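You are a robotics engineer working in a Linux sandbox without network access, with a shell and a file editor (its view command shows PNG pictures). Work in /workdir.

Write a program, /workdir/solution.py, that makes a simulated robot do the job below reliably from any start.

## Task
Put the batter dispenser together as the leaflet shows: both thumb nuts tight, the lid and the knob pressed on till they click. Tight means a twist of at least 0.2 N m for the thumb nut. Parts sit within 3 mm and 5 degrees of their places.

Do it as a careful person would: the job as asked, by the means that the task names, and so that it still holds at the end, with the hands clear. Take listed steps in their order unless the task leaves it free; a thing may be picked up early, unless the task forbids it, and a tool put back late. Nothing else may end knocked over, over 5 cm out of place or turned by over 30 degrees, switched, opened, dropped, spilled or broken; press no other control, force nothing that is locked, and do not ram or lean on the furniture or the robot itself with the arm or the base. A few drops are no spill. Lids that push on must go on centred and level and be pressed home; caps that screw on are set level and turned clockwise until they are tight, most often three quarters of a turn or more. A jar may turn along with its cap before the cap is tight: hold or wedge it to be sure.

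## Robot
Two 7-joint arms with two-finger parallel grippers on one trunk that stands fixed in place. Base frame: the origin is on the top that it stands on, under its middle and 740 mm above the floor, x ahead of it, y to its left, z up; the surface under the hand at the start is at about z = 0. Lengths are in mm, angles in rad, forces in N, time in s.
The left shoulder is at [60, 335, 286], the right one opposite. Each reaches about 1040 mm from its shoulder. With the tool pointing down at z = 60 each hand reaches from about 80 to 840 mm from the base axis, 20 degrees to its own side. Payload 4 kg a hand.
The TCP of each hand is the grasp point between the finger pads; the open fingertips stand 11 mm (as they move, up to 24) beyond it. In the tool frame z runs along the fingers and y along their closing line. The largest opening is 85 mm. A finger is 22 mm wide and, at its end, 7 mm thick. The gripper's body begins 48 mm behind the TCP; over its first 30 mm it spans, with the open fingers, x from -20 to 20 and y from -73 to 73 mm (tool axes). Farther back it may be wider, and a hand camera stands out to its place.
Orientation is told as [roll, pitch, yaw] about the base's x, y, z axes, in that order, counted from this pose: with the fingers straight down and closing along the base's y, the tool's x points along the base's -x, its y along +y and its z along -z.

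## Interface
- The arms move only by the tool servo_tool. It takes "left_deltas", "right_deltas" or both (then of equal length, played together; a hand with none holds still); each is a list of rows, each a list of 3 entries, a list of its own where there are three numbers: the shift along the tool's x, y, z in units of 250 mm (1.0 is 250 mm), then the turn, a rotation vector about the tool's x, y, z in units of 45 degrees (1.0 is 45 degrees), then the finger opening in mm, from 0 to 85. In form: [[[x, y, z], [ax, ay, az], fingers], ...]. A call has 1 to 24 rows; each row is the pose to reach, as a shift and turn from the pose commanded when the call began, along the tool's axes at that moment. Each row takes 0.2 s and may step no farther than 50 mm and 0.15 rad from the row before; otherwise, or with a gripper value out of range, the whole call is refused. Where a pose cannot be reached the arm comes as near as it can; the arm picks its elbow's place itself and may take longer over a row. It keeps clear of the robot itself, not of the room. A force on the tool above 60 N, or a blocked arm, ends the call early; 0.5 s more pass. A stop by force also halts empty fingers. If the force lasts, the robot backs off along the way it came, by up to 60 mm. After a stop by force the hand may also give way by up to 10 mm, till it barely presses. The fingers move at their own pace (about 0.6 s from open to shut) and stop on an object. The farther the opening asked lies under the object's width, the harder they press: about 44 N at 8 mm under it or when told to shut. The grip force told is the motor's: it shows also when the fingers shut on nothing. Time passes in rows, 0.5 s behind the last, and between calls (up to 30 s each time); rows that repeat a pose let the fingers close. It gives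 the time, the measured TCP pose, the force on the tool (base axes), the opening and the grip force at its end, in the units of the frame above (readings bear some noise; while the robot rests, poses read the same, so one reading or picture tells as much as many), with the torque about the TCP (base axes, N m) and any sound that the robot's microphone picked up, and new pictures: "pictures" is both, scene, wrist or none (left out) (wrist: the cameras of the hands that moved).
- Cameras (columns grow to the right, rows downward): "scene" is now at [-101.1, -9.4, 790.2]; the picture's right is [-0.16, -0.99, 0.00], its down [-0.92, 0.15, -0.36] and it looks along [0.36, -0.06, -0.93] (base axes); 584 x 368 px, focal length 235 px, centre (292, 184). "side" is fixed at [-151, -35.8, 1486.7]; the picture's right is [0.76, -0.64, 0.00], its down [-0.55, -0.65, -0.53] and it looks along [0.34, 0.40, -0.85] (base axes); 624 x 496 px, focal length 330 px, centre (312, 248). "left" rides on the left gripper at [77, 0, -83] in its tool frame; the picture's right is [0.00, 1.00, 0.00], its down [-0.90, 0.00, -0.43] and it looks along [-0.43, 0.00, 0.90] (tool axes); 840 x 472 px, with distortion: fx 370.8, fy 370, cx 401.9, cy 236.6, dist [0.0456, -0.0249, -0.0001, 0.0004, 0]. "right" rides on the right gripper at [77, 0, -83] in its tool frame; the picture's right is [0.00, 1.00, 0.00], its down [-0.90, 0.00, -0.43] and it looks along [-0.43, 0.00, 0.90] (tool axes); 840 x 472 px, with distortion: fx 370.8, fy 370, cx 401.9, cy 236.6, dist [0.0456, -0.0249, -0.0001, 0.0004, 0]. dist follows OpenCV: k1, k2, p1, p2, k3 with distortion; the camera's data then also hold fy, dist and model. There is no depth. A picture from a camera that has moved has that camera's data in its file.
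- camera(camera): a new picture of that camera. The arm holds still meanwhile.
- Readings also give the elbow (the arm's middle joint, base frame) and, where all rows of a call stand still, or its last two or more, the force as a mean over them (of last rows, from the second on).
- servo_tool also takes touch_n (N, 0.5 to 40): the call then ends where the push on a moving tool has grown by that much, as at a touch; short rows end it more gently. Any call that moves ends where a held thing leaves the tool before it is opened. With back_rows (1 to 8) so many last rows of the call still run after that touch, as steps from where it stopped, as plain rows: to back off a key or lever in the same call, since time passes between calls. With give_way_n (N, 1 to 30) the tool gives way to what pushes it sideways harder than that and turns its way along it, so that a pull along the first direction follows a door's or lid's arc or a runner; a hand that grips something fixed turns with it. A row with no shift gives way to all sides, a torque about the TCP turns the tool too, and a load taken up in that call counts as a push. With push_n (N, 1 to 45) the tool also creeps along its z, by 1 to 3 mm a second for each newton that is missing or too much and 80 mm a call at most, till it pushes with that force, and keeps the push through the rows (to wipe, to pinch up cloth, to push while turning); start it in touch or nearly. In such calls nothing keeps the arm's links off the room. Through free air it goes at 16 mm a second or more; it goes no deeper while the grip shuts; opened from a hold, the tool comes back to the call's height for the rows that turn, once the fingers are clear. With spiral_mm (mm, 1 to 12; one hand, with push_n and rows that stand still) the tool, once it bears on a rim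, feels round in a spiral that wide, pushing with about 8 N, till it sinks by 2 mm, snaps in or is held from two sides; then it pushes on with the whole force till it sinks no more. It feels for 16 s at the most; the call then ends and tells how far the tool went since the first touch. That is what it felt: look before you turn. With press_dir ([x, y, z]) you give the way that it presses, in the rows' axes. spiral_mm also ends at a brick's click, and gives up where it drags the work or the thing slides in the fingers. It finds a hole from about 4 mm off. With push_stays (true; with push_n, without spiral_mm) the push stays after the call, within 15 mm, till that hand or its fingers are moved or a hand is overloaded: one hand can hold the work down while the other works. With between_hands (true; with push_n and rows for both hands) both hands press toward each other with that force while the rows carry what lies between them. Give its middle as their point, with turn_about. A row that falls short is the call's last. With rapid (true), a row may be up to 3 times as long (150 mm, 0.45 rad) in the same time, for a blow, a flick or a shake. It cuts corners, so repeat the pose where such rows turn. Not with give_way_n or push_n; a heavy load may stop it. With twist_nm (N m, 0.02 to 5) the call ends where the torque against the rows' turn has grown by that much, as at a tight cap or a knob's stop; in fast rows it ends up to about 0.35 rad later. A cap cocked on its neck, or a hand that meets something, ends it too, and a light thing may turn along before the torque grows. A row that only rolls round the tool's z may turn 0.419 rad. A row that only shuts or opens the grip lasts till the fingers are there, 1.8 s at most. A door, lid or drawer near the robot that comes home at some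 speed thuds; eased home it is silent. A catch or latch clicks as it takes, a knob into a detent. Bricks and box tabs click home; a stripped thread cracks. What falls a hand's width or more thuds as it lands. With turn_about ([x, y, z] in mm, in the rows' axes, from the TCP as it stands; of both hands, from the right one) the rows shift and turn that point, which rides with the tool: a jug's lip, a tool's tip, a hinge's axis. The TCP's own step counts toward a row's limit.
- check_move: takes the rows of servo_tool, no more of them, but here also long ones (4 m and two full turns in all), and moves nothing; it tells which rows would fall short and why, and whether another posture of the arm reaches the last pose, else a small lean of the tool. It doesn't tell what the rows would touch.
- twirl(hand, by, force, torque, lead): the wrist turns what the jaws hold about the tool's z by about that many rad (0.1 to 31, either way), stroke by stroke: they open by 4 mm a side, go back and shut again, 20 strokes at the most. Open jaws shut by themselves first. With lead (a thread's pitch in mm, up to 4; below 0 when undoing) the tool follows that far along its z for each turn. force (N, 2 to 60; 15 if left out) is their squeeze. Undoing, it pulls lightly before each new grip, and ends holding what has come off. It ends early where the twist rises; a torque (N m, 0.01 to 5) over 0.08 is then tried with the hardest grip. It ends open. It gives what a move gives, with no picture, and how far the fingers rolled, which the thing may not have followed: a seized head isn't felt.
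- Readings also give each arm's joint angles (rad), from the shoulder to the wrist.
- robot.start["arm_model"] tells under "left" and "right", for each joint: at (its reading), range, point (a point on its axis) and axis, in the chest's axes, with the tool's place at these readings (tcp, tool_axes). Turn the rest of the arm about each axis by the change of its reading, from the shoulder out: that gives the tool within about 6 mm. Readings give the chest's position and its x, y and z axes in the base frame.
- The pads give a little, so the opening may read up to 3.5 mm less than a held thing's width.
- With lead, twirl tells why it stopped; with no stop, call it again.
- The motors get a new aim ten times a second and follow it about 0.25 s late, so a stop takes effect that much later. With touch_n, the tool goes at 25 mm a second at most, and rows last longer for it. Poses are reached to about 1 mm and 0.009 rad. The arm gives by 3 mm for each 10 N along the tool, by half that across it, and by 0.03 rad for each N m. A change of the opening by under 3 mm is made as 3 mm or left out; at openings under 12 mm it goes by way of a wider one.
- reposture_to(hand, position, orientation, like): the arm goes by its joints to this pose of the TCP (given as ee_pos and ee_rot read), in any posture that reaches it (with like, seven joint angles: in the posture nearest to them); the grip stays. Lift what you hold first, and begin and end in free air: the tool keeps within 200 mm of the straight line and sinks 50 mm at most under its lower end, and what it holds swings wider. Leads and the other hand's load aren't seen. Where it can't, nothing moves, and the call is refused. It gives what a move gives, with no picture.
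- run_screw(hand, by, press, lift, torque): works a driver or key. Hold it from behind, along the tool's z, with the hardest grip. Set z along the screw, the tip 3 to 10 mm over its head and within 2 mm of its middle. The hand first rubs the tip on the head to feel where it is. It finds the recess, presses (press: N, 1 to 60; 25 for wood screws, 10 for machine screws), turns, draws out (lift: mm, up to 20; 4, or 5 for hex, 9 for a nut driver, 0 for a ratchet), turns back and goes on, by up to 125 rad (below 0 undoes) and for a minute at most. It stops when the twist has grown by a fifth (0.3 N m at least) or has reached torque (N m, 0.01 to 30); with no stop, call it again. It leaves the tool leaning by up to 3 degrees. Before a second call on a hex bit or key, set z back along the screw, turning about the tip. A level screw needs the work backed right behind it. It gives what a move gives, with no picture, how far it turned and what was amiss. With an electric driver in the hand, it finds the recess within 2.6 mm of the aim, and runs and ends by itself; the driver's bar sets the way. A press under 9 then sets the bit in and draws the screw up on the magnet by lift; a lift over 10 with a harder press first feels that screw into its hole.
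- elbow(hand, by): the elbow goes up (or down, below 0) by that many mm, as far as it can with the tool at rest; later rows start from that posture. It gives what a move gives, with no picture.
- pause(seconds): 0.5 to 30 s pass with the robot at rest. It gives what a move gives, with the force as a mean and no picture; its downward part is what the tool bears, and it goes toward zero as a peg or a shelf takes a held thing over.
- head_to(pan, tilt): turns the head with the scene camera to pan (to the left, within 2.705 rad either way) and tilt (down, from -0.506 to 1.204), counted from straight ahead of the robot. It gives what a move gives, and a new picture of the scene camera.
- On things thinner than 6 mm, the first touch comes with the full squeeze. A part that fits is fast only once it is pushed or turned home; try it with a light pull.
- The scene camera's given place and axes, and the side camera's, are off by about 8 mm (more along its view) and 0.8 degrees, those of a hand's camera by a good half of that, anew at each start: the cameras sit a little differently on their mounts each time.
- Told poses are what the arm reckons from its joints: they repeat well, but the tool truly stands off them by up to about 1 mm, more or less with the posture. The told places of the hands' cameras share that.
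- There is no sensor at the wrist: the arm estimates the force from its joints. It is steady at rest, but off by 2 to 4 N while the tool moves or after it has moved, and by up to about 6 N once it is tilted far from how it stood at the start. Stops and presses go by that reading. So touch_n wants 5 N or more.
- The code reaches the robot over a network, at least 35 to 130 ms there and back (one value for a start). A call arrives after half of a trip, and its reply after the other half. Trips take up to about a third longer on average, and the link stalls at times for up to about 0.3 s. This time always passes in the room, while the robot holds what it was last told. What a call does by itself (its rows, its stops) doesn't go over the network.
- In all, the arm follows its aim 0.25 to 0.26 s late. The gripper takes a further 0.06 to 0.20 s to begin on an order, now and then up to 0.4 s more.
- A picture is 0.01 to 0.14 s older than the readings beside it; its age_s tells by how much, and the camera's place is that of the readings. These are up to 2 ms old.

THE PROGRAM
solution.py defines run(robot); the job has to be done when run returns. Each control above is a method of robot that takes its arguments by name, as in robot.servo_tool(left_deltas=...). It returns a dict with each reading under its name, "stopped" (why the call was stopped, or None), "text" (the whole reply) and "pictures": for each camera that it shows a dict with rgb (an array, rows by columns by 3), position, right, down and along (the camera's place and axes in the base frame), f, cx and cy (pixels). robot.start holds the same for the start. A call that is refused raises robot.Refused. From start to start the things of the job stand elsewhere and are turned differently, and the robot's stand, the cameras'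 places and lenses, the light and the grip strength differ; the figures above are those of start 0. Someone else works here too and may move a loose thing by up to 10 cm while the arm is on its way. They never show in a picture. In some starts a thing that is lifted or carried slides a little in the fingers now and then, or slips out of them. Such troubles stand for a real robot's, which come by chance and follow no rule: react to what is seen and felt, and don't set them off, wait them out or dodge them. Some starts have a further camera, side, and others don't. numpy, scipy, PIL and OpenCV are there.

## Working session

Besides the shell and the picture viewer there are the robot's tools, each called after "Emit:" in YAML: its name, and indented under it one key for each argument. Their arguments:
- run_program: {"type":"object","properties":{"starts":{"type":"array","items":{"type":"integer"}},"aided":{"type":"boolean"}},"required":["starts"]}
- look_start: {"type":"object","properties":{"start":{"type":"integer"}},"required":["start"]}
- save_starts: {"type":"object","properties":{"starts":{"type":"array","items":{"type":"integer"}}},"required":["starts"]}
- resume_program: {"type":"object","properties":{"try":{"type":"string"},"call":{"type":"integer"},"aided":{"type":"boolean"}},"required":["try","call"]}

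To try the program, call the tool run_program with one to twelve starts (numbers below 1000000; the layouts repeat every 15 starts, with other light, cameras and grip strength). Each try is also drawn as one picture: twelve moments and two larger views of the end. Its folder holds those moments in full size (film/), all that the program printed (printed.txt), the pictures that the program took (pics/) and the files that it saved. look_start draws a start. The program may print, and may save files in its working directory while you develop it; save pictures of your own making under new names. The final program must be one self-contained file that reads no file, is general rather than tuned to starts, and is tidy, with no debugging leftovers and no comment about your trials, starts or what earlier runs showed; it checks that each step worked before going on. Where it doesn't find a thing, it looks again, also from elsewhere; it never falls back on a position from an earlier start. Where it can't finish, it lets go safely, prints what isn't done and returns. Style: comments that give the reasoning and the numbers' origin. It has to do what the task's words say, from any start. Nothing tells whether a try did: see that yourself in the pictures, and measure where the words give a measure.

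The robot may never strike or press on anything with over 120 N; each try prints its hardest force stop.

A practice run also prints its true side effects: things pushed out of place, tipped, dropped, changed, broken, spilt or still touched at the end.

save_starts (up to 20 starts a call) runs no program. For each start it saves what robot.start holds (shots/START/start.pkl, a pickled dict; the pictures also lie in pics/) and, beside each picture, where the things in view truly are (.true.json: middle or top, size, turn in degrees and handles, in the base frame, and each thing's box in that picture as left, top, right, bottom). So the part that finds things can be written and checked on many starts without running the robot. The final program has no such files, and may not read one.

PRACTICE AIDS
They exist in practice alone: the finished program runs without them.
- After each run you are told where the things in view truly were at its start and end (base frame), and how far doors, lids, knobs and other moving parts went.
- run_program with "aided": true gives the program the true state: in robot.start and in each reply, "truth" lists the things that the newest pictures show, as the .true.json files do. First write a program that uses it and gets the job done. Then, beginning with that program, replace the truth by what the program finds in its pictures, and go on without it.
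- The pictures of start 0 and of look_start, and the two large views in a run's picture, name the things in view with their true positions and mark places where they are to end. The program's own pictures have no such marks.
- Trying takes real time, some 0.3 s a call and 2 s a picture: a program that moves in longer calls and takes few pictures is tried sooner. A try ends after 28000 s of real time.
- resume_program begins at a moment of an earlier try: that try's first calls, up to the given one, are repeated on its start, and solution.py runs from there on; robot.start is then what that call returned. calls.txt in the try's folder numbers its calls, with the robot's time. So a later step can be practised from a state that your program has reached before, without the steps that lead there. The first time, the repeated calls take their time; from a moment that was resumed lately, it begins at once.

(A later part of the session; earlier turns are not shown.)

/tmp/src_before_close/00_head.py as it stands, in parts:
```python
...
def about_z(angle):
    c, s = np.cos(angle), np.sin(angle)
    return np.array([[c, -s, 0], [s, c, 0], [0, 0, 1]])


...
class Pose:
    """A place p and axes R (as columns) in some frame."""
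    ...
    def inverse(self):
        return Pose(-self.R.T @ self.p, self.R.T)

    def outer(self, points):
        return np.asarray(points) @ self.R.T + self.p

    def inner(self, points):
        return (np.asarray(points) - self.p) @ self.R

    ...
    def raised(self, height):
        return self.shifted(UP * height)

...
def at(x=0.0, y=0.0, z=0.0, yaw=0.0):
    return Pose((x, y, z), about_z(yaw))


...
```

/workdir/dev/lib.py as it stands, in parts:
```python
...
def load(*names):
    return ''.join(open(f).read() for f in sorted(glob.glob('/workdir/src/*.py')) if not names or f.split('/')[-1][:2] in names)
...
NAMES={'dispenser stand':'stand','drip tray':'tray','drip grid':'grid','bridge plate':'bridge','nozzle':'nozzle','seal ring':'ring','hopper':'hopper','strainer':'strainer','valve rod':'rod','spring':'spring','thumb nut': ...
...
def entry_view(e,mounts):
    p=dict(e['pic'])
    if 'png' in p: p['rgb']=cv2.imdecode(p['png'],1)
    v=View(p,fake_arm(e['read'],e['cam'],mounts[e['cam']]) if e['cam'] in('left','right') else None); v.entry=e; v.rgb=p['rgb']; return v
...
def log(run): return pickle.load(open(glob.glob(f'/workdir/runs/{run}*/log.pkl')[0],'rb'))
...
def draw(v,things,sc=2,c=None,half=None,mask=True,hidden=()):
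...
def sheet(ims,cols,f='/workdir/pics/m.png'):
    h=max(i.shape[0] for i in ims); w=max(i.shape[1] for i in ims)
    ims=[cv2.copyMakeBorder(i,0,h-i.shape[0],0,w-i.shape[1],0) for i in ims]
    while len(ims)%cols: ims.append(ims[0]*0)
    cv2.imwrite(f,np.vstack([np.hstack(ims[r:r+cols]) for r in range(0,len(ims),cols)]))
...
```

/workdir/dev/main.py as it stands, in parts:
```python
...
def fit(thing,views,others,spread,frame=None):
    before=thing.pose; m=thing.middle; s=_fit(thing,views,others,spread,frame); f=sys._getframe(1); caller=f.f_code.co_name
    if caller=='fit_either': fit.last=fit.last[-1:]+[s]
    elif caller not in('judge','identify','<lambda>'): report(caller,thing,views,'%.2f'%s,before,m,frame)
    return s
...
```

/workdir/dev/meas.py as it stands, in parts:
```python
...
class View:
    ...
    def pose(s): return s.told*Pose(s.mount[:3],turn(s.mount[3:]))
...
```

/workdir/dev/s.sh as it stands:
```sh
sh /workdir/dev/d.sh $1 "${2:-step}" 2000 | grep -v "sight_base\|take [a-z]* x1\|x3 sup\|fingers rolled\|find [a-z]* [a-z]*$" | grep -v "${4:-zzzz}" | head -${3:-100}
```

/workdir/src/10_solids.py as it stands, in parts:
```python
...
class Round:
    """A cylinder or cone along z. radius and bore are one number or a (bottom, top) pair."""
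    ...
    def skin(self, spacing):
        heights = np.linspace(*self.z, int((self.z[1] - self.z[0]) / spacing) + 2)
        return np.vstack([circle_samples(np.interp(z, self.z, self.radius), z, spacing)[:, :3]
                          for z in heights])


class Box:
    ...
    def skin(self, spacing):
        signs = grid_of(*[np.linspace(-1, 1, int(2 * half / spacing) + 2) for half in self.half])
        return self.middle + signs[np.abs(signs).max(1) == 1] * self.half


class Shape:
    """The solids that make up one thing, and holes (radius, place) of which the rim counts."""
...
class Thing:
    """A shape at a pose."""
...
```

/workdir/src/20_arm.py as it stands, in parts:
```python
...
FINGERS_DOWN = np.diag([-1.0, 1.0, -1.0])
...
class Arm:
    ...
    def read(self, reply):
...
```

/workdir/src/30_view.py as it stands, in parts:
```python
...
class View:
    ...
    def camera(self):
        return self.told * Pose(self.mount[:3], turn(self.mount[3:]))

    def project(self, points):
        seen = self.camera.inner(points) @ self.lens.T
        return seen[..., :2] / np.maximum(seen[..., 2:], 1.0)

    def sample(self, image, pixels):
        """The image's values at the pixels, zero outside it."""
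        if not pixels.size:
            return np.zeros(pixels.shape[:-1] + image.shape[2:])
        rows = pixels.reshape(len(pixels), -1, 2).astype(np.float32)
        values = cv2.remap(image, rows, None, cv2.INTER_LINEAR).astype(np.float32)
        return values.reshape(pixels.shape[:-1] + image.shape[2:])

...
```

```bash
cd /workdir; cat dev/d.sh; sh dev/s.sh 047_start109 "== step 10" 70 "find \|ident" | cut -c1-200
```

```text
# d.sh run from-pattern [lines]
cat /workdir/runs/$1*/diag.txt | sed -n "/$2/,\$p" | grep -v '^ *File\|^ *[~^]\+$\|^    [a-z]\|strokes:' | sed 's/  */ /g; s/the force on the tool changed by as much as was asked/touch/; s/stopped in row \([0-9]*\) ([a-z]* hand)/r\1/; s/\[ /[/g; s/-0\. /0 /g; s/\. / /g; s/\.\]/]/g; s/ M \[[^]]*\]//' | cut -c1-170 | head -${3:-60}
== step 10 spring call 389 t 991 real 630
 [395] confirm spring x2 sup 0.86/0.88 moved [0.4 0.3 0.4] [0 0 0] at [156.5 -217 0.4] err [-0.5 -1 0.4]
 [401] took spring left lean 0 gap 14.4
 [407] check_load spring x1 sup 0.86/0.91 moved [0 0.1 -0.7] [0 0 0] at [304.5 143.2 275 ] err [-0.4 0.2 0 ] truetilt 1
 [408] check_load spring x1 sup 0.86/0.94 moved [1 0.2 -2.2] [0 1.7 0 ] at [336.2 226.7 271.2] tilt 2.0 err [-1.3 0 -1.8]
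 [411] check_load spring x1 sup 0.63/0.75 moved [2.4 0.7 -0.9] [0.5 -4.4 0 ] at [363.9 167.9 255.1] tilt 4.2 err [-4 0.6 -2.9] truetilt 2
 [417] NOTE r3: touch | z 288.2 F [0.0, -0.3, 1.2] gap 14.4
 [419] check_load spring x1 sup 0.72/0.84 moved [1.7 0.7 -2.1] [0.3 -2.9 0 ] at [365 167 247.2] tilt 2.9 err [-5.2 0.9 -5.8] truetilt 1
 [422] set in, over seat by [1.1 0.2 -5 ]
 [426] confirm spring x2 sup 0.43/0.46 moved [3.1 -0.2 0.1] [0 0 0] at [370.6 166.7 187.4] err [-18.4 5.7 17.4] truetilt 102
 [426] check_seated raised Trouble: the spring isn't seated
== step 10 spring call 428 t 1045 real 675
 [431] confirm spring x2 sup 0.41/0.47 moved [3 -1.1 -1 ] [0 0 0] at [373.6 165.6 186.4] err [-15.4 4.6 16.4] truetilt 102
 [431] take raised Trouble: the spring isn't where it was
== step 10 spring call 433 t 1052 real 681
 [435] locate spring x2 sup 0.50/0.63 moved [-2.3 3.7 -3 ] [11 7.6 -0.4] at [363.1 173.6 184.8] tilt 13.4 err [-23.8 9.6 14.3] truetilt 102
 [438] confirm spring x2 sup 0.49/0.61 moved [-0.2 1.4 -12.4] [-11.9 0.7 -0.4] at [362.7 171.8 172.1] tilt 8.2 err [-24 11 1.9] truetilt 102
 [438] take raised Trouble: the spring lies otherwise than planned for
== step 10 spring call 440 t 1065 real 690
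 [446] confirm spring x2 sup 0.60/0.62 moved [0.6 -1.2 0.4] [0 0 0] at [363.3 170.7 172.5] tilt 8.2 err [-23.4 9.9 2.4] truetilt 102
 [455] take raised Trouble: the fingers missed the spring
 [456] NOTE left hand out of reach, approached as far as the arm can: row 1 (row 1: the arm can't take that pose from this posture; short by 0.0 mm and 0.07 rad) | z 221.
== step 10 spring call 457 t 1092 real 717
 [462] locate spring x2 sup 0.54/0.59 moved [-0.5 3.5 -8.8] [0 0 0] at [367 170.4 178.5] err [-20 14.4 8.5] truetilt 102
 [468] confirm spring x2 sup 0.49/0.60 moved [1.6 -3.4 -1.9] [12.6 -5.7 0.1] at [370.2 170.5 177.1] tilt 13.7 err [-18.3 11.1 6.6] truetilt 102
 [468] take raised Trouble: the spring lies otherwise than planned for
== step 10 spring call 470 t 1114 real 731
 [476] confirm spring x2 sup 0.63/0.69 moved [0.8 0 -0.1] [0 0 6.1] at [370.7 170.6 177 ] tilt 13.7 err [-17.5 11 6.5] truetilt 102
 [486] took spring left lean 11 gap 11.5
== step 10 spring call 489 t 1140 real 754
 [493] locate spring x2 sup 0.48/0.51 moved [0.3 -0.7 -1.4] [0 0 0] at [367.8 166.2 185.9] err [-19.2 10.2 14.9] truetilt 99
== step 10 spring call 519 t 1220 real 806
Traceback (most recent call last):
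<run_path>.Trouble: no grip reaches the spring
```

```bash
cd /workdir; sh dev/s.sh 047_start106 "== step 10" 110 "find \|ident" | cut -c1-170
```

```text
== step 10 spring call 440 t 1101 real 681
 [443] confirm spring x2 sup 0.77/0.77 moved [-0.4 -1.3 0.4] [0 0 0] at [288.2 42.1 0.4] err [0.2 -0.9 0.4]
 [449] took spring left lean 0 gap 14.8
 [451] check_load spring x1 sup 0.78/0.89 moved [1.7 0.3 -1.8] [0.2 1.6 0 ] at [364.6 130.8 273.8] tilt 1.9 err [-1.9 -0.1 -1.3]
 [452] check_load spring x1 sup 0.82/0.90 moved [0 0 -0.1] [0 0.1 0 ] at [391.8 217 272.5] tilt 1.5 err [-1.6 -0.8 -1.5]
 [455] check_load spring x1 sup 0.62/0.75 moved [2.2 0.2 -1.5] [0.1 -3.2 0 ] at [424.9 159.2 254 ] tilt 3.1 err [-4.2 0.1 -3 ] truetilt 1
 [461] NOTE r3: touch | z 288.2 F [-1.1, -0.3, 0.6] gap 14.8
 [463] check_load spring x1 sup 0.81/0.74 moved [0 0.1 -0.5] [0 -0.1 0 ] at [427.8 158.9 249.2] err [-4.1 0 -3.8]
 [468] NOTE r5: touch | z 288.3 F [-1.5, -0.1, 0.2] gap 14.8
 [470] check_load spring x1 sup 0.83/0.79 moved [0.1 0.1 -0.1] [0 -0.1 0 ] at [427.7 158 248.5] err [-4.2 0 -3.5]
 [475] NOTE r5: touch | z 288.1 F [0.2, 0.4, 1.6] gap 14.8
 [477] check_load spring x1 sup 0.77/0.76 moved [0.1 0.1 -0.2] [0 -0.1 0 ] at [428.5 158 248.8] err [-4.4 0.1 -4.2]
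 [483] NOTE r7: touch | z 273.9 F [0.0, 0.7, 1.4] gap 14.4
 [485] check_load spring x1 sup 0.43/0.67 moved [2.3 -0.3 -7.8] [-0.6 -12.1 -0.1] at [421.9 159.9 226.8] tilt 12.4 err [-6.9 0.8 -13.6] truetilt 61
 [490] NOTE r5: touch | z 285.6 F [-0.4, 0.1, 1.4] gap 14.4
 [492] check_load spring x1 sup 0.65/0.67 moved [0.1 0 0.7] [0 0 -0] at [428.6 159 238.7] err [-3.4 0.1 -14.3] truetilt 49
 [497] NOTE r5: touch | z 285.2 F [-1.5, 0.3, 1.3] gap 14.4
 [499] check_load spring x1 sup 0.56/0.63 moved [0.1 0 0.6] [0 0.1 0 ] at [427.1 157.7 239.5] err [-3.9 -0.2 -13.5] truetilt 49
 [504] NOTE r6: touch | z 284.9 F [-1.5, 0.0, -0.1] gap 14.4
 [506] check_load spring x1 sup 0.61/0.66 moved [0 0 0.3] [0 0.1 0 ] at [428.5 158.3 238.9] err [-3.5 0.4 -13.1] truetilt 49
 [511] NOTE r5: touch | z 285.6 F [-0.7, 1.0, 1.9] gap 14.4
 [513] check_load spring x1 sup 0.65/0.63 moved [-0.1 0 0 ] [0 0.1 0 ] at [428.2 158.7 239.5] err [-3.7 -0.2 -13.5] truetilt 49
 [519] NOTE r3: touch | z 285.6 F [-1.8, 0.2, 0.3] gap 14.4
 [521] check_load spring x1 sup 0.65/0.63 moved [-0.1 0 -0.1] [0 0.1 0 ] at [428.3 157.5 239.3] err [-3.7 0.6 -13.7] truetilt 49
 [527] NOTE r3: touch | z 285.0 F [-1.5, -0.1, 0.8] gap 14.4
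 [529] check_load spring x1 sup 0.51/0.69 moved [-1.4 -0.2 4.7] [-0.3 4.1 0 ] at [431.1 157.6 244.2] tilt 3.9 err [-1.9 0 -8.9] truetilt 51
 [535] NOTE r5: touch | z 273.3 F [-0.6, -0.4, 1.5] gap 14.4
 [537] check_load spring x1 sup 0.71/0.74 moved [0 0 -0.1] [0 0 -0] at [427 158.6 231.2] err [-2.9 -0.3 -8.8] truetilt 55
 [542] NOTE r5: touch | z 273.5 F [-0.7, -0.3, 2.3] gap 14.4
 [544] check_load spring x1 sup 0.70/0.72 moved [0 -0.1 0.1] [0 0 -0] at [428.5 158.3 232.3] err [-2.5 0.4 -8.7] truetilt 55
 [550] NOTE r3: touch | z 273.0 F [-1.0, 0.1, 1.9] gap 14.4
 [552] check_load spring x1 sup 0.67/0.69 moved [0 -0.1 0.1] [0 0 -0] at [427.1 158.3 231.1] err [-2.8 -0.6 -8.9] truetilt 55
 [557] NOTE r5: touch | z 273.5 F [-0.6, 0.4, 1.6] gap 14.4
 [559] check_load spring x1 sup 0.69/0.71 moved [0 0 -0] [0 0 -0] at [428.9 158.1 231.7] err [-3 0.1 -8.3] truetilt 55
 [565] NOTE r3: touch | z 273.3 F [-0.7, 1.2, 2.9] gap 14.4
 [567] check_load spring x1 sup 0.69/0.70 moved [0 0 -0.1] [0 0 -0] at [428.1 156.6 230.9] err [-3 -0.3 -9.1] truetilt 55
 [573] NOTE r3: touch | z 273.1 F [-0.9, -0.4, 2.7] gap 14.4
 [575] check_load spring x1 sup 0.66/0.74 moved [0 0 0] [0 0 -0] at [428.2 157.6 231 ] err [-2.8 -0.2 -9 ] truetilt 55
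 [580] NOTE r5: touch | z 273.1 F [-1.0, 0.3, 1.8] gap 14.4
 [582] check_load spring x1 sup 0.68/0.72 moved [0 0 -0.1] [0 0 -0] at [428.3 157.5 231.3] err [-2.7 -0.4 -8.7] truetilt 55
 [588] NOTE r4: touch | z 273.0 F [0.2, 0.9, 2.9] gap 14.4
 [590] check_load spring x1 sup 0.68/0.70 moved [0 0 0.1] [0 0 -0] at [427.5 158.2 231 ] err [-2.5 0.3 -9 ] truetilt 55
 [595] NOTE r5: touch | z 273.5 F [-1.0, -0.5, 1.1] gap 14.4
 [597] check_load spring x1 sup 0.71/0.71 moved [0 0 -0.1] [0 0 -0] at [429 158.1 232.1] err [-2.9 0.2 -8.9] truetilt 55
 [599] NOTE r5: touch | z 273.7 F [-0.4, 0.6, 1.1] gap 14.4
 [601] check_load spring x1 sup 0.69/0.67 moved [0 0 0] [0 0 -0] at [427.8 156.7 232.6] err [-3.2 -0.3 -8.4] truetilt 55
 [606] NOTE r6: touch | z 273.1 F [-1.4, 0.4, 2.2] gap 14.4
 [608] check_load spring x1 sup 0.69/0.71 moved [0 0 0.1] [0 0 0] at [428.1 158.5 232.3] err [-2.9 -0.4 -8.7] truetilt 55
 [613] NOTE r5: touch | z 272.9 F [-1.9, -0.3, 2.4] gap 14.4
 [615] check_load spring x1 sup 0.72/0.72 moved [0 0 -0] [0 0 0] at [425.6 158.8 231.6] err [-2.5 -0.1 -8.4] truetilt 55
 [620] NOTE r6: touch | z 273.6 F [-1.3, -0.9, 1.4] gap 14.4
 [620] set_in raised Trouble: the spring doesn't go in
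 [625] check_load spring x1 sup 0.51/0.71 moved [-1.7 0.1 1.6] [0.2 5.4 0 ] at [333.3 232.3 61.4] tilt 5.4 err [1 0.7 -6.6] truetilt 55
== step 10 spring call 631 t 1310 real 925
 [643] confirm spring x2 sup 0.52/0.57 moved [-2.4 -3.6 -0.1] [0 0 0] at [332.4 231.6 -0.4] err [0.4 0.6 8.6] truetilt 90
 [653] take raised Trouble: the fingers missed the spring
== step 10 spring call 655 t 1352 real 943
 [673] confirm spring x2 sup 0.56/0.64 moved [2.4 1.7 -2 ] [4 -2.7 10 ] at [377.7 317.2 4.9] tilt 89.0 err [1.6 2.4 -1.8] truetilt 90
 [680] took spring left lean 46 gap 14.8
 [681] NOROUTE left [0.97 0.75 0.19 2.27 0.93 0.71 0.26] goal [347 146 311] [1.22 0.21 0 1.93 0.74 1.41 -2.23] rooms 5.947148881925825 40.0
 [681] set_in raised Trouble: no clear way for the left arm
 [686] check_load spring x1 sup 0.49/0.94 moved [-2.6 -0.1 -8.5] [0.1 9.6 0 ] at [381.9 280.4 51.6] tilt 9.6 err [-0.6 -3.4 -8.6]
== step 10 spring call 691 t 1427 real 984
 [697] confirm spring x2 sup 0.65/0.68 moved [0.8 2.6 0.3] [0 0 0] at [385.7 287.8 0 ] err [-0.3 -0.2 0 ]
 [706] took spring left lean 0 gap 14.4
 [711] check_load spring x1 sup 0.86/0.90 moved [0.1 0 0.5] [0 0 0] at [394.7 216.4 275.8] err [-0.3 -0.5 -0.2]
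 [712] check_load spring x1 sup 0.80/0.82 moved [0.1 0 0.1] [0 0 0] at [365.7 131.3 275.8] err [-0.3 -0.6 -0.2]
 [715] check_load spring x1 sup 0.52/0.67 moved [2.5 0.4 -0.7] [0.3 -6.1 -0.2] at [429.4 160.8 254.9] tilt 7.7 err [-3.5 -0.5 -1.2] truetilt 2
 [721] NOTE r4: touch | z 287.6 F [-1.1, -0.9, -0.1] gap 14.4
 [723] check_load spring x1 sup 0.25/0.64 moved [-1.8 0.6 -8.2] [0 14.7 0.4] at [439.3 156.8 244.5] tilt 13.3 err [-2.1 -1.7 -10.9] truetilt 18
 [729] NOTE r8: touch | z 276.0 F [-0.6, 0.3, 1.3] gap 14.4
 [731] check_load spring x1 sup 0.39/0.71 moved [6.1 -0.2 0.1] [-0.1 -24.2 -0.6] at [419.7 164.3 235.2] tilt 26.2 err [-9.6 1.4 -9.5] truetilt 33
 [737] set in, over seat by [0.3 0 -2.3]
 [741] confirm spring x2 sup 0.58/0.70 moved [-3.2 -1.8 1.9] [-4.5 0.5 -0.1] at [427.7 156.1 189.2] tilt 4.6 err [-0.1 -1.7 2.1] truetilt 1
 [741] check_seated raised Trouble: the spring isn't seated
== step 10 spring call 743 t 1504 real 1040
 [746] confirm spring x2 sup 0.56/0.64 moved [-0.3 0.6 -0.8] [0 0 0] at [427.4 156.7 188.4] tilt 4.6 err [-0.4 -1.1 1.3] truetilt 1
 [755] took spring left lean 5 gap 14.4
 [757] check_load spring x1 sup 0.60/0.85 moved [1 0 -2.2] [-0.1 4.1 0 ] at [394.7 105.7 272.2] tilt 1.8 err [0.2 -1.3 1.2] truetilt 1
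 [758] check_load spring x1 sup 0.74/0.72 moved [0.1 0 -0.2] [0 0 0] at [376.7 194.1 272.2] tilt 1.9 err [0.2 -1.1 1.2] truetilt 1
 [761] check_load spring x1 sup 0.79/0.67 moved [0 0 -0.2] [0 0 0] at [426.1 156.6 255.4] tilt 1.1 err [-0.2 -1.4 1.4]
 [767] set in, over seat by [-0.1 -0.3 0.5]
 [771] confirm spring x2 sup 0.53/0.54 moved [-0.2 0.3 0.4] [0 0 0] at [427.4 158 187.7] err [0.4 -1 0.7] truetilt 1
== step 11 lid call 771 t 1547 real 1071
 [777] confirm lid x2 sup 0.66/0.67 moved [-0.3 -0.6 0.2] [0 0 0] at [130.4 36.2 0.2] err [-0.7 -1.8 -0.3]
 [783] took lid left lean 20 gap 28.4
 [792] check_load lid x1 sup 0.79/0.80 moved [-0.6 0.3 0.4] [0.1 -0.1 0 ] at [426 265.9 275.2] err [-0.1 -1.2 -0.3] truetilt 1
 [793] check_load lid x1 sup 0.77/0.77 moved [-0.1 0 0.2] [0 0 0] at [470.5 59.6 276.7] err [-0.5 -1.3 0.2]
 [796] check_load lid x1 sup 0.77/0.77 moved [0 0 0] [0 0 -0] at [428.8 158.5 255.3] err [-0.3 -1.6 -0.2]
 [802] NOTE r18: touch | z 238.1 F [-0.1, 1.1, 1.0] gap 28.4
 [802] set in, over seat by [0.2 0.2 1.4]
 [803] NOTE heard: snap | z 237.0 F [-1.3, 1.1, 0.3] gap 28.4
 [803] NOTE r9: touch | z 237.0 F [-1.3, 1.1, 0.3] gap 28.4
 [807] confirm lid x2 sup 0.68/0.68 moved [-0.1 0.3 0.1] [0 0 0] at [428.9 158.9 197.1] err [-0.2 -1.1 0.6]
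== step 12 knob call 807 t 1605 real 1117
 [813] confirm knob x2 sup 0.72/0.71 moved [-0.4 -1.3 0.3] [0 0 0] at [654.6 391.7 0.3] err [0.6 -1.3 0.3]
 [822] took knob left lean 0 gap 27.2
 [827] check_load knob x1 sup 0.71/0.74 moved [0.3 0.2 -0.1] [0 0.1 0 ] at [395.4 191.4 274.7] err [0.4 -0.5 0.7] truetilt 1
 [828] check_load knob x1 sup 0.71/0.74 moved [0.2 0 -0.2] [0 0.1 0 ] at [435.3 111.6 274.3] err [0.3 -0.5 0.3]
 [831] check_load knob x1 sup 0.71/0.72 moved [0 0 -0.1] [0 0 0] at [429.1 158.5 255 ] err [0 -1.5 0 ] truetilt 1
 [834] NOTE r4: touch | z 276.0 F [-0.5, -0.2, 1.0] gap 27.2
 [834] set in, over seat by [-0.9 0.4 1.6]
 [835] NOTE heard: snap | z 274.6 F [-0.6, 0.1, 1.0] gap 27.2
 [835] NOTE r10: touch | z 274.6 F [-0.6, 0.1, 1.0] gap 27.2
 [839] confirm knob x2 sup 0.69/0.69 moved [-0.1 0.1 0.1] [0 0 0] at [428.7 159 238.1] err [-0.3 -1 0.1]
```

```bash
cd /workdir; cat dev/lib.py | cut -c1-200; sed -n 1,58p src/35_fit.py
```

```text
import pickle,glob,sys,time,types
def load(*names):
    return ''.join(open(f).read() for f in sorted(glob.glob('/workdir/src/*.py')) if not names or f.split('/')[-1][:2] in names)
exec(load())
np.set_printoptions(suppress=True,precision=2,linewidth=200)
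NAMES={'dispenser stand':'stand','drip tray':'tray','drip grid':'grid','bridge plate':'bridge','nozzle':'nozzle','seal ring':'ring','hopper':'hopper','strainer':'strainer','valve rod':'rod','spring':'
class FakeRobot:
    Refused=Exception
    def __init__(s,start): s.start=start
def fake_arm(read,side,mount):
    read=dict(read); read.setdefault('text',''); read.setdefault('stopped',None)
    a=Arm(FakeRobot(read),side); a.mount=mount; return a
def entry_view(e,mounts):
    p=dict(e['pic'])
    if 'png' in p: p['rgb']=cv2.imdecode(p['png'],1)
    v=View(p,fake_arm(e['read'],e['cam'],mounts[e['cam']]) if e['cam'] in('left','right') else None); v.entry=e; v.rgb=p['rgb']; return v
def newmounts(): return {'left':np.zeros(6),'right':np.zeros(6)}
def log(run): return pickle.load(open(glob.glob(f'/workdir/runs/{run}*/log.pkl')[0],'rb'))
def true_things(truth):
    out=[]
    for t in truth or []:
        if t['name'] in NAMES and t['tilt']<3:
            out.append(Thing(NAMES[t['name']],at(t['centre'][0],t['centre'][1],t['foot_top_z'][0],np.radians(t['yaw']))))
    return out
def shot_views(n):
    import json
    s=pickle.load(open(f'/workdir/shots/{n}/start.pkl','rb')); out=[]
    for cam in('left','right','scene'):
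        d=json.load(open(f'/workdir/shots/{n}/pics/000_{cam}.true.json')); d=d if isinstance(d,list) else d['things']
        out.append(entry_view(dict(pic=s['pictures'][cam],cam=cam,read=s,truth=d),newmounts()))
    return out
def draw(v,things,sc=2,c=None,half=None,mask=True,hidden=()):
    im=np.clip((v.tone**2-8)[...,::-1]*1.25,0,255).astype(np.uint8)
    if mask:
        cs,_=cv2.findContours((v.free>0.5).astype(np.uint8),cv2.RETR_LIST,cv2.CHAIN_APPROX_NONE); cv2.drawContours(im,cs,-1,(255,0,255),1)
    im=cv2.resize(im,None,fx=sc,fy=sc,interpolation=cv2.INTER_CUBIC)
    for t in things:
        P,T=t.shape.edges(t.pose.inner(v.camera.p),max(1.5,np.linalg.norm(t.middle-v.camera.p)/80)); P=t.pose.outer(P); P=P[v.shows(P,list(things)+list(hidden))]
        for u in v.project(P): cv2.circle(im,tuple(np.round((u+.5)*sc-.5).astype(int)),1,(0,255,255),-1)
    if c is not None:
        u=v.project(np.array(c,float))*sc; im=cv2.getRectSubPix(im,(2*half,2*half),(float(u[0]),float(u[1])))
    return im
def sheet(ims,cols,f='/workdir/pics/m.png'):
    h=max(i.shape[0] for i in ims); w=max(i.shape[1] for i in ims)
    ims=[cv2.copyMakeBorder(i,0,h-i.shape[0],0,w-i.shape[1],0) for i in ims]
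    while len(ims)%cols: ims.append(ims[0]*0)
    cv2.imwrite(f,np.vstack([np.hstack(ims[r:r+cols]) for r in range(0,len(ims),cols)]))
def refine(views,poses,make,x0,others=lambda v:[],reaches=(3,3,2,2,2,2),prior=0.3):
    x=np.array(x0,float)
    for w in reaches:
        A=np.eye(len(x))*prior; b=prior*(np.array(x0)-x)
        for v,po in zip(views,poses):
            t=Thing('x',po,make(x)); e=Edges(v,t,others(v))
            if e.share<0.2: continue
            eye=po.inner(v.camera.p); sp=max(4*e.pixel,t.shape.radius/40); P=t.shape.edges(eye,sp)[0]
            idx=np.array([np.abs(P-q).sum(1).argmin() for q in e.points]); miss,wt=e.peaks(w); J=[]
            for k in range(len(x)):
                for eps in(1e-4,-1e-4):
                    y=x.copy(); y[k]+=eps; Q=make(y).edges(eye,sp)[0]
                    if len(Q)==len(P): break
                J.append((((Q-P)[idx]@po.R.T)*e.by_thing[:,:3]).sum(1)/eps if len(Q)==len(P) else 0*miss)
            J=np.array(J).T; A+=J.T*wt@J; b+=J.T@(wt*miss)
        x+=np.linalg.solve(A,b)
    return x


# ---------------------------------------------------------------- fitting shapes to pictures

class Edges:
    """The edge points of a thing that one view shows, and where the picture has them."""

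    def __init__(self, view, thing, others):
        eye = thing.pose.inner(view.camera.p)
        distance = np.linalg.norm(eye - thing.shape.middle)
        if thing.name == "spring":
            # Its coils merge into an outline where a pixel spans 1.3 mm, half their pitch.
            view = view.coarser(max(1, round(1.3 * view.lens[0, 0] / distance)))
        self.pixel = distance / view.lens[0, 0]
        points, ways = thing.shape.edges(eye, max(4 * self.pixel, thing.shape.radius / 40))
        shown = in_sight(view.camera.p, thing.pose.outer(points), [thing])
        whole = shown.sum()
        others = others + [rider for rider in view.riders if rider.name != thing.name]
        shown[shown] = view.shows(thing.pose.outer(points[shown]), others)
        self.view, self.thing, self.points, self.ways = view, thing, points[shown], ways[shown]
        self.share = shown.sum() / max(whole, 1) if shown.sum() >= 8 else 0.0

    def lay_out(self):
        """Project the points, and note by how many pixels each moves across its edge per mm
        and per rad of the thing, and of the camera on its mount."""
        view, pose, camera = self.view, self.thing.pose, self.view.camera
        points = pose.outer(self.points)
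        self.pixels = view.project(points)
        self.along = unit(view.project(points + 0.1 * self.ways @ pose.R.T) - self.pixels)
        self.normal = self.along[:, ::-1] * (-1, 1)
        shift = np.stack([((view.project(points + 0.1 * axis) - self.pixels) * self.normal).sum(1)
                          for axis in np.eye(3)], 1) / 0.1
        self.by_thing = np.c_[shift, np.cross(points - self.thing.middle, shift)]
        self.by_mount = -np.c_[shift @ camera.R, np.cross(points - camera.p, shift) @ camera.R]

    def slopes(self, reach):
        """The picture's slope across each edge, in half pixels from -reach to reach."""
        offsets = np.arange(-2 * reach - 1, 2 * reach + 2) / 2
        line = self.pixels[:, None] + self.normal[:, None] * offsets[:, None]
        free = self.view.sample(self.view.free, line[:, 1:-1])

        def across(image):
            tone = sum(self.view.sample(image, line + k * self.along[:, None])
                       for k in (-1.5, 0, 1.5)) / 3
            return np.linalg.norm(np.atleast_3d(tone[:, 2:] - tone[:, :-2]), axis=2) * free

        slopes = across(self.view.tone)
        if self.thing.name in ("rod", "spring") and self.thing.pose.tilt > LYING:
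            # Thin steel that lies down shows a glint and a shadow beside its outline. So where
            # the table's colour ends, that alone counts.
            outline = across(self.view.layers["table"]) / 40
            slopes = np.where(outline.max(1, keepdims=True) > 0.7, outline, slopes)
        return slopes

    def peaks(self, reach):
        """For each point, how far off its edge lies (pixels), and how much that counts."""
        self.lay_out()
        slopes = self.slopes(reach + 1)
```

```bash
cd /workdir; cat > /tmp/t21.py <<'E'
exec(open('/workdir/dev/lib.py').read())
ims=[]
for run,ns in (('047_start109',(407,408,411)),('047_start106',(451,452,455))):
  for e in log(run):
    if e['n'] in ns:
        st=e['state']; v=entry_view(e,{k:np.array(m) for k,m in st['mounts'].items()})
        t=[t for t in e['truth'] if t['name']=='spring'][0]; c=np.array(t['centre'])
        u=v.project(c); im=cv2.getRectSubPix(v.rgb[...,::-1].copy(),(110,130),(float(u[0]),float(u[1])))
        ims.append(cv2.resize(im,None,fx=3.5,fy=3.5,interpolation=cv2.INTER_CUBIC)); print(e['n'],t,np.round(v.camera.inner(c)))
sheet(ims,3)
E
python /tmp/t21.py | cut -c1-330
```

```text
407 {'name': 'spring', 'centre': [305.0, 143.0, 291.0], 'size': [15.0, 15.0, 32.0], 'yaw': 20.0, 'tilt': 1, 'foot_top_z': [275.0, 307.0]} [ -1.  23. 124.]
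408 {'name': 'spring', 'centre': [337.0, 227.0, 289.0], 'size': [15.0, 15.0, 32.0], 'yaw': 21.0, 'tilt': 0, 'foot_top_z': [273.0, 305.0]} [ -1.  23. 124.]
411 {'name': 'spring', 'centre': [369.0, 167.0, 274.0], 'size': [15.0, 15.0, 32.0], 'yaw': 20.0, 'tilt': 2, 'foot_top_z': [258.0, 290.0]} [ -1.  23. 124.]
451 {'name': 'spring', 'centre': [366.0, 131.0, 291.0], 'size': [15.0, 15.0, 32.0], 'yaw': 78.0, 'tilt': 0, 'foot_top_z': [275.0, 307.0]} [ -3.  24. 139.]
452 {'name': 'spring', 'centre': [393.0, 218.0, 290.0], 'size': [15.0, 15.0, 32.0], 'yaw': 78.0, 'tilt': 0, 'foot_top_z': [274.0, 306.0]} [ -4.  25. 140.]
455 {'name': 'spring', 'centre': [430.0, 159.0, 273.0], 'size': [15.0, 15.0, 32.0], 'yaw': 78.0, 'tilt': 1, 'foot_top_z': [257.0, 289.0]} [ -3.  24. 139.]
```

View /workdir/pics/m.png

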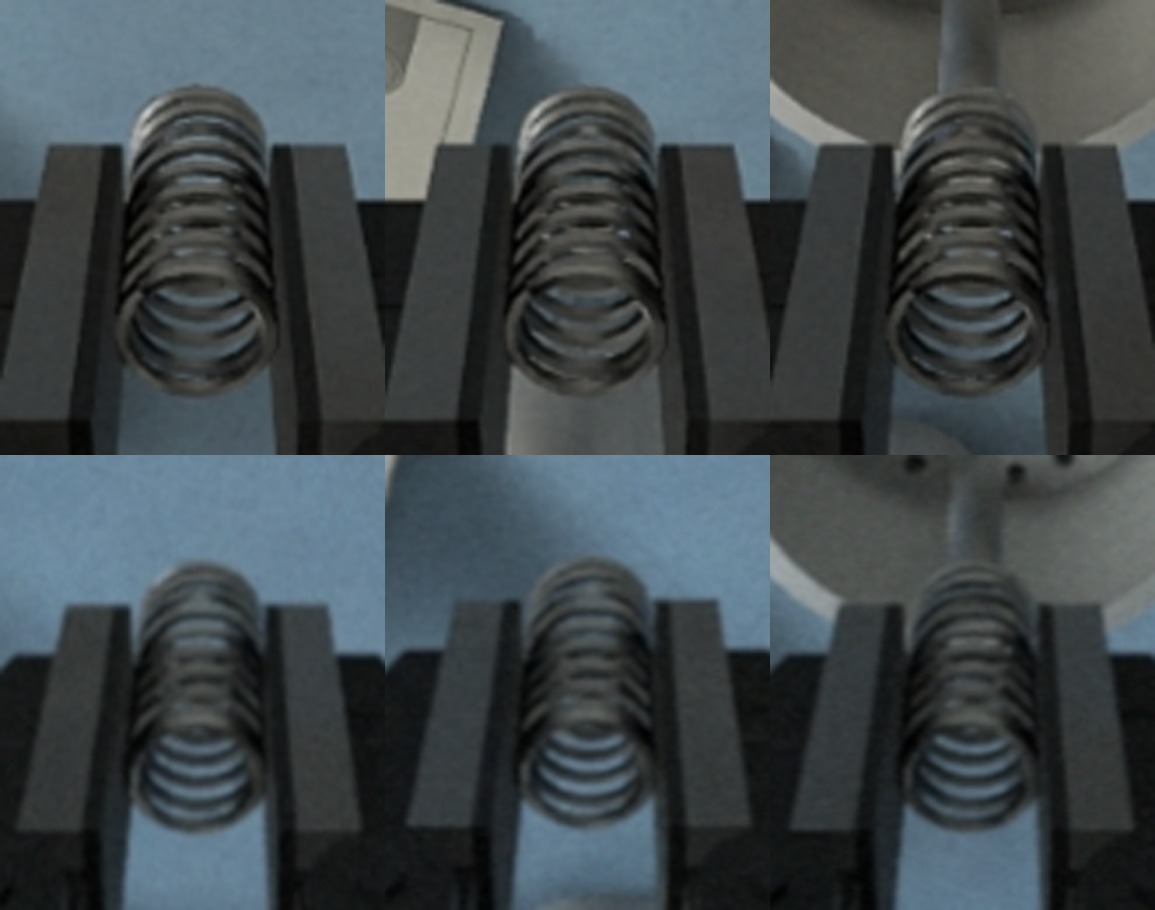

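```bash
cd /workdir; cat > dev/held.py <<'E'
exec(open('/workdir/dev/lib.py').read())
import os
def held(name,runs):
    """(run, n, view, pose as taken, tool, gap, truth) for pictures with this part in the hand"""
    for d in runs:
        if not os.path.exists(d+'/log.pkl'): continue
        carry=None
        for e in pickle.load(open(d+'/log.pkl','rb')):
            st=e.get('state'); k=st and st.get('load',{}).get(e['cam'])
            if k is None or st is None or st['things'][k][0]!=name: carry=None; continue
            r=e['read']; c=e['cam']; tool=Pose(r[c+'_ee_pos'],Rotation.from_euler('xyz',r[c+'_ee_rot']).as_matrix()@FINGERS_DOWN)
            if carry is None: carry=tool.inverse()*Pose(*st['things'][k][1:3])
            T=[t for t in e['truth'] or [] if NAMES.get(t['name'])==name]
            T.sort(key=lambda t:np.linalg.norm(tool.p-t['centre']))
            yield d[-12:],e,st,carry,tool,r[c+'_finger_gap'],T[0] if T else None
E
python - <<'E'
exec(open('/workdir/dev/held.py').read())
out=[(a,{k:e[k] for k in('n','cam','pic','read')},st['mounts'],(c.p,c.R),(t.p,t.R),g,T) for a,e,st,c,t,g,T in held('spring',sorted(glob.glob('/workdir/runs/0[34]*')))]
pickle.dump(out,open('/tmp/spring.pkl','wb')); 
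from collections import Counter; print(Counter(o[0] for o in out))
E
cat > /tmp/t22.py <<'E'
exec(open('/workdir/dev/lib.py').read())
D=pickle.load(open('/tmp/spring.pkl','rb')); ims=[]; seen={}
RING=Shape(Round(7.3,31,32,bore=5.7))
for run,e,M,c,t,gap,T in D:
    key=(run,tuple(np.round(c[0],1))); seen[key]=seen.get(key,0)+1
    if seen[key]>5: continue
    v=entry_view(e,{k:np.array(m) for k,m in M.items()}); tool=Pose(*t); pose=tool*Pose(*c); sp=Thing('spring',pose)
    fr=Pose(pose.outer((0,0,31)),pose.R*1); fr=Pose(fr.p,about_z(tool.yaw))
    a=Thing('coil',pose,RING); b=copy(a)
    s=fit(a,[v],[],(.7,.4,.7,0,0,0),fr); r=fit(b,[v],[],(4,.6,15,0,.1,0),fr)
    print(run,e['n'],'true',T and np.round((T['centre']-sp.middle)@fr.R,1),T and T['tilt'],'%.2f'%s,np.round((a.middle-fr.p)@fr.R,1),'%.2f'%r,np.round((b.middle-fr.p)@fr.R,1))
    if seen[key] in(3,) : ims.append(draw(v,[a],5,a.middle,130,mask=False))
sheet(ims[:15],5)
E
python /tmp/t22.py
```

```text
Counter({'047_start106': 35, '032_start104': 4, '047_start109': 4, 's/030_start3': 3, 's/038_start3': 3, '046_start104': 3, '047_start105': 3, '047_start107': 3, '047_start108': 3, '047_start110': 3})
s/030_start3 277 true [1.  0.2 0.8] 0 0.51 [-0.3  0.2  0. ] 0.56 [-0.3  0.2 -2.5]
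s/030_start3 278 true [0.7 0.9 0.2] 0 0.55 [-0.6  0.3  0.1] 0.56 [ 1.6  0.1 -4.9]
s/030_start3 281 true [0.4 0.  0.4] 10 0.53 [-0.1  0.3 -0.1] 0.59 [ 4.8 -0.1 -8.5]
032_start104 438 true [-0.9  0.  -0.2] 0 0.54 [-0.5  0.1 -0.6] 0.51 [-0.8 -0.1 -2. ]
032_start104 439 true [-0.8 -0.5 -0.4] 0 0.53 [-0.4  0.  -0.7] 0.58 [ 0.2 -0.  -3.7]
032_start104 442 true [-0.7 -0.6 -0.4] 0 0.47 [-0.4  0.1 -0.9] 0.53 [ 1.5 -0.  -4.1]
032_start104 450 true [0.5 0.3 1.2] 14 0.50 [-0.4  0.4  0.1] 0.51 [ 1.7  0.5 -1.8]
s/038_start3 302 true [ 1.2  0.4 -2.6] 0 0.37 [-0.5 -0.1  0. ] 0.55 [ 3.   0.1 -5. ]
s/038_start3 303 true [ 1.1  0.2 -2.8] 0 0.34 [-0.4 -0.1  0. ] 0.52 [ 4.3 -0.1 -6.7]
s/038_start3 306 true [ 0.9  0.  -2.7] 1 0.35 [-0.5 -0.2 -0.1] 0.51 [ 6.   0.  -8.6]
046_start104 862 true [-0.1  1.3  0. ] 1 0.46 [0.3 0.  0.5] 0.52 [ 1.4  0.3 -1.2]
046_start104 863 true [0.  1.9 0.1] 1 0.50 [-0.3  0.2 -0.1] 0.51 [ 1.3  0.2 -0.3]
046_start104 865 true [ 0.5  1.3 -0.8] 1 0.48 [0.3 0.  0.5] 0.52 [ 1.5  0.2 -0.4]
047_start105 447 true [-0.8  0.3 -0.2] 0 0.53 [-0.4 -0.3 -0.3] 0.60 [  3.4   0.2 -10.5]
047_start105 448 true [-0.3 -0.3  0.6] 0 0.51 [-0.5 -0.1 -0.3] 0.52 [  3.4   0.2 -10.1]
047_start105 451 true [0.1 0.5 0.2] 2 0.55 [-0.5 -0.1 -0.3] 0.56 [ 3.   0.2 -9.6]
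047_start106 451 true [ -46.8 -109.4  242.6] 0 0.01 [-0.1  0.   0.5] 0.01 [-2.4  0.1  2.9]
047_start106 452 true [ -47.9 -109.7  242.5] 0 0.00 [-0.  -0.   0.5] 0.12 [ -0.2  -0.1 -12.2]
047_start106 455 true [ -54.5 -110.9  240.6] 1 0.13 [0.1 0.6 1.1] 0.15 [-5.2  0.2 11.4]
047_start106 463 true [ -42.4 -109.7  243.7] 0 0.10 [0.9 0.3 1.1] 0.34 [ 7.8 -0.2 -3.3]
047_start106 470 true [ -40.8 -109.4  243.7] 0 0.16 [-1.5  0.2  0.1] 0.17 [-5.   0.2  4.5]
047_start106 686 true [0.7 1.3 0.6] 0 0.72 [ 0.8  0.1 -0.1] 0.73 [ 0.2  0.  -2.6]
047_start106 711 true [-0.3 -0.6  1.5] 0 0.36 [-0.9  0.2 -0.2] 0.67 [-0.7  0.3 -6.5]
047_start106 712 true [-0.2 -0.7  1.6] 0 0.46 [-0.9  0.2 -0.2] 0.59 [  1.2   0.  -10.1]
047_start106 715 true [-0.8 -1.1  1.9] 2 0.47 [-0.4  0.3  0.2] 0.48 [ 2.2 -0.1 -1.3]
047_start106 723 true [-0.8 -1.2  3.1] 18 0.28 [-1.3  0.1 -0.5] 0.30 [-0.6  0.  -3.3]
047_start106 731 true [-0.7 -0.8  2.3] 33 0.36 [-1.1  0.  -0.8] 0.38 [ 2.3 -0.1 -4.3]
047_start106 757 true [44.5 42.5  5.5] 1 0.07 [ 1.  -0.6  1.5] 0.12 [0.8 0.1 7.8]
047_start106 758 true [44.6 42.8  4.9] 1 0.14 [-0.   0.1  0.5] 0.21 [-1.6 -0.1  9.5]
047_start106 761 true [44.  42.6  5.4] 0 0.12 [-0.1  0.1  0.4] 0.15 [-3.2  0.   4.2]
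047_start107 426 true [ 1.3  1.  -0.4] 0 0.67 [-0.8  0.2 -0.2] 0.51 [ 1.1  0.1 -5.7]
047_start107 427 true [1.3 0.9 0.1] 0 0.61 [-1.1  0.1  0. ] 0.56 [ 1.5  0.3 -4.7]
047_start107 430 true [0.9 1.3 0.4] 1 0.61 [-0.8  0.1 -0.2] 0.47 [ 2.9  0.3 -6.8]
047_start108 436 true [ 0.6 -1.2  0.9] 0 0.52 [-0.1 -0.   0.8] 0.60 [ 2.3 -0.1 -5.6]
047_start108 437 true [ 0.2 -0.7  0.3] 0 0.56 [-0.2 -0.1  0.7] 0.61 [ 2.1  0.  -6.3]
047_start108 440 true [ 0.5 -1.1  1. ] 1 0.59 [0.6 0.2 0.3] 0.63 [ 0.6  0.1 -6.6]
047_start109 407 true [-0.2  0.1  0.4] 1 0.45 [-0.1  0.   0.2] 0.56 [ 1.5  0.1 -3. ]
047_start109 408 true [ 0.1 -0.3 -0. ] 0 0.43 [-0.1 -0.   0.5] 0.55 [ 1.8 -0.  -3. ]
047_start109 411 true [-0.1 -0.   0.3] 2 0.48 [0.7 0.2 0.7] 0.56 [ 2.6  0.2 -5.6]
047_start109 419 true [0.1 0.5 0.8] 1 0.50 [0.1 0.4 0.6] 0.53 [ 3.7 -0.1 -9.3]
047_start110 506 true [ 60.1 -85.5 212.5] 0 0.00 [-0.  -0.   0.5] 0.00 [-0.  -0.   0.5]
047_start110 507 true [ 61.7 -83.7 211.8] 1 0.00 [0.  0.  0.5] 0.00 [0.  0.  0.5]
047_start110 510 true [ 62.1 -86.6 211.1] 1 0.00 [ 0.  -0.   0.5] 0.00 [ 0.  -0.   0.5]
```

View /workdir/pics/m.png

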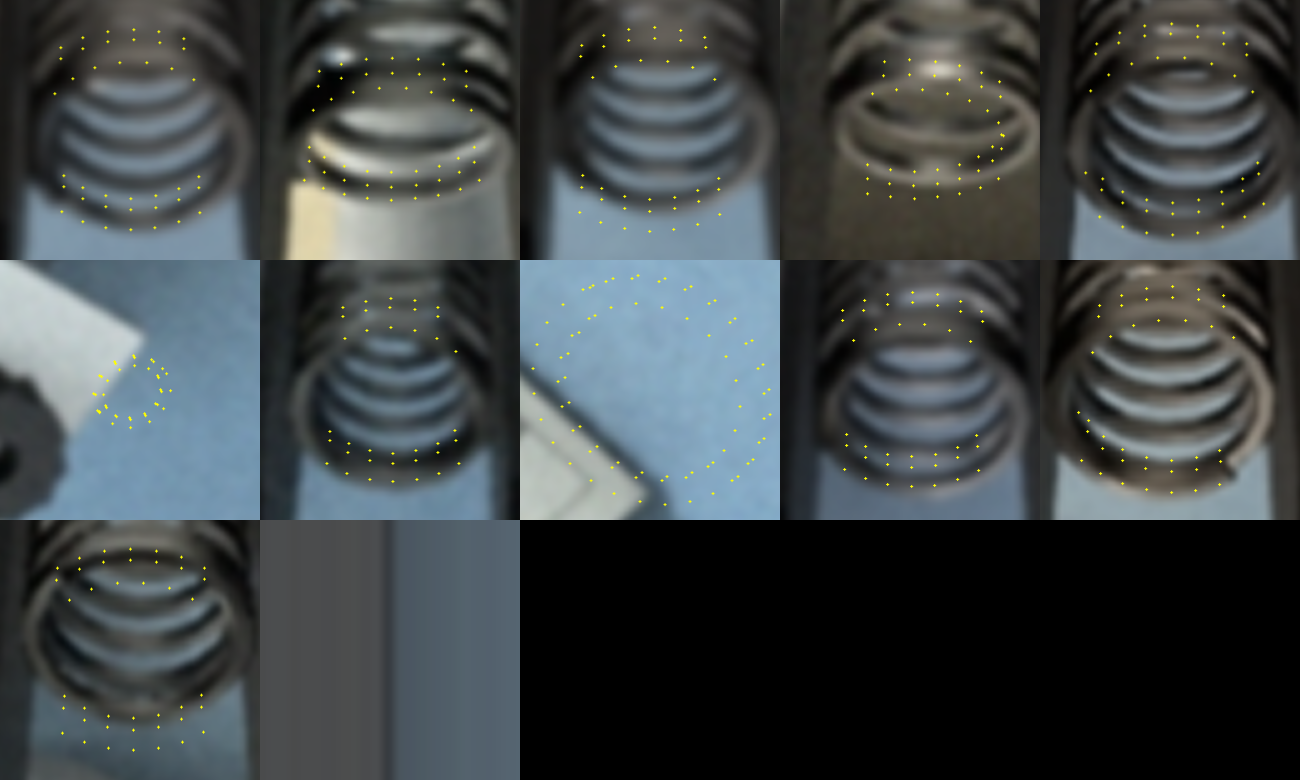

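```bash
cd /workdir; sed -n 1,143p src/30_view.py | grep -n "def \|class \|self.tone\|self.grain" ; cat > /tmp/t23.py <<'E'
exec(open('/workdir/dev/lib.py').read())
D=pickle.load(open('/tmp/spring.pkl','rb')); ref={}
def detail(v,pts):
    g=v.tone.mean(2); g=cv2.GaussianBlur(g,(0,0),1)-cv2.GaussianBlur(g,(0,0),4)
    return v.sample(g,pts)
for run,e,M,c,t,gap,T in D:
    key=(run,tuple(np.round(c[0],1)))
    v=entry_view(e,{k:np.array(m) for k,m in M.items()}); tool=Pose(*t); sp=Thing('spring',tool*Pose(*c))
    if not T: continue
    if np.linalg.norm(T['centre']-sp.middle)>20 and key not in ref: sp.pose=at(*T['centre']).raised(-16)
    if key not in ref: ref[key]=[v,v,v.project(sp.pose.outer(sp.shape.skin(1)))]; print(); print(run,end=': '); continue
    a,b,pts=ref[key]; x=detail(v,pts)
    print('%d t%d %.2f/%.2f'%(e['n'],T['tilt'],np.corrcoef(detail(a,pts),x)[0,1],np.corrcoef(detail(b,pts),x)[0,1]),end=' | '); ref[key][1]=v
E
python /tmp/t23.py
```

```text
9:def ramp(value, low, high):
14:def colour_layers(rgb):
41:def in_sight(eye, points, things):
56:class View:
59:    def __init__(self, picture, arm=None):
73:        self.tone = cv2.GaussianBlur(np.sqrt(rgb + 8), (0, 0), 0.7)
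74:        self.grain = np.median(np.linalg.norm(np.diff(self.tone, axis=1), axis=2))
92:    def blank(self, mask, corners):
101:    def blank_shape(self, mask, shape, pose):
105:    def layer(self, colour):
108:    def coarser(self, factor):
110:        def shrunk(image):
116:            tone = np.dstack([20 * np.log(self.tone[..., 2] / self.tone[..., 0]), self.tone.mean(2)])
124:    def camera(self):
127:    def project(self, points):
131:    def sample(self, image, pixels):
139:    def shows(self, points, things):

s/030_start3: 278 t0 0.91/0.91 | 281 t10 0.77/0.74 | 
032_start104: 439 t0 0.92/0.92 | 442 t0 0.92/0.96 | 450 t14 0.06/0.07 | 
s/038_start3: 303 t0 0.88/0.88 | 306 t1 0.91/0.86 | 
046_start104: 863 t1 0.96/0.96 | 865 t1 0.97/0.97 | 
047_start105: 448 t0 0.97/0.97 | 451 t2 0.91/0.94 | 
047_start106: 452 t0 0.96/0.96 | 455 t1 0.91/0.91 | 463 t0 0.84/0.89 | 470 t0 0.85/0.97 | 477 t0 0.82/0.98 | 485 t61 0.08/0.13 | 492 t49 0.08/0.84 | 499 t49 0.06/0.98 | 506 t49 0.06/0.98 | 513 t49 0.08/0.99 | 521 t49 0.06/0.99 | 529 t51 0.09/0.89 | 537 t55 0.13/0.96 | 544 t55 0.11/0.99 | 552 t55 0.11/0.99 | 559 t55 0.10/0.99 | 567 t55 0.09/0.99 | 575 t55 0.09/0.99 | 582 t55 0.10/0.99 | 590 t55 0.11/0.99 | 597 t55 0.10/0.99 | 601 t55 0.10/0.99 | 608 t55 0.11/0.99 | 615 t55 0.12/0.99 | 625 t55 0.07/0.38 | 
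047_start106: 
047_start106: 712 t0 0.97/0.97 | 715 t2 0.97/0.95 | 723 t18 0.03/0.05 | 731 t33 0.16/0.67 | 
047_start106: 758 t1 0.95/0.95 | 761 t0 0.93/0.93 | 
047_start107: 427 t0 0.94/0.94 | 430 t1 0.91/0.90 | 
047_start108: 437 t0 0.94/0.94 | 440 t1 0.92/0.92 | 
047_start109: 408 t0 0.94/0.94 | 411 t2 0.95/0.92 | 419 t1 0.71/0.74 | 
047_start110: 507 t1 0.92/0.92 | 510 t1 0.92/0.91 | 
```

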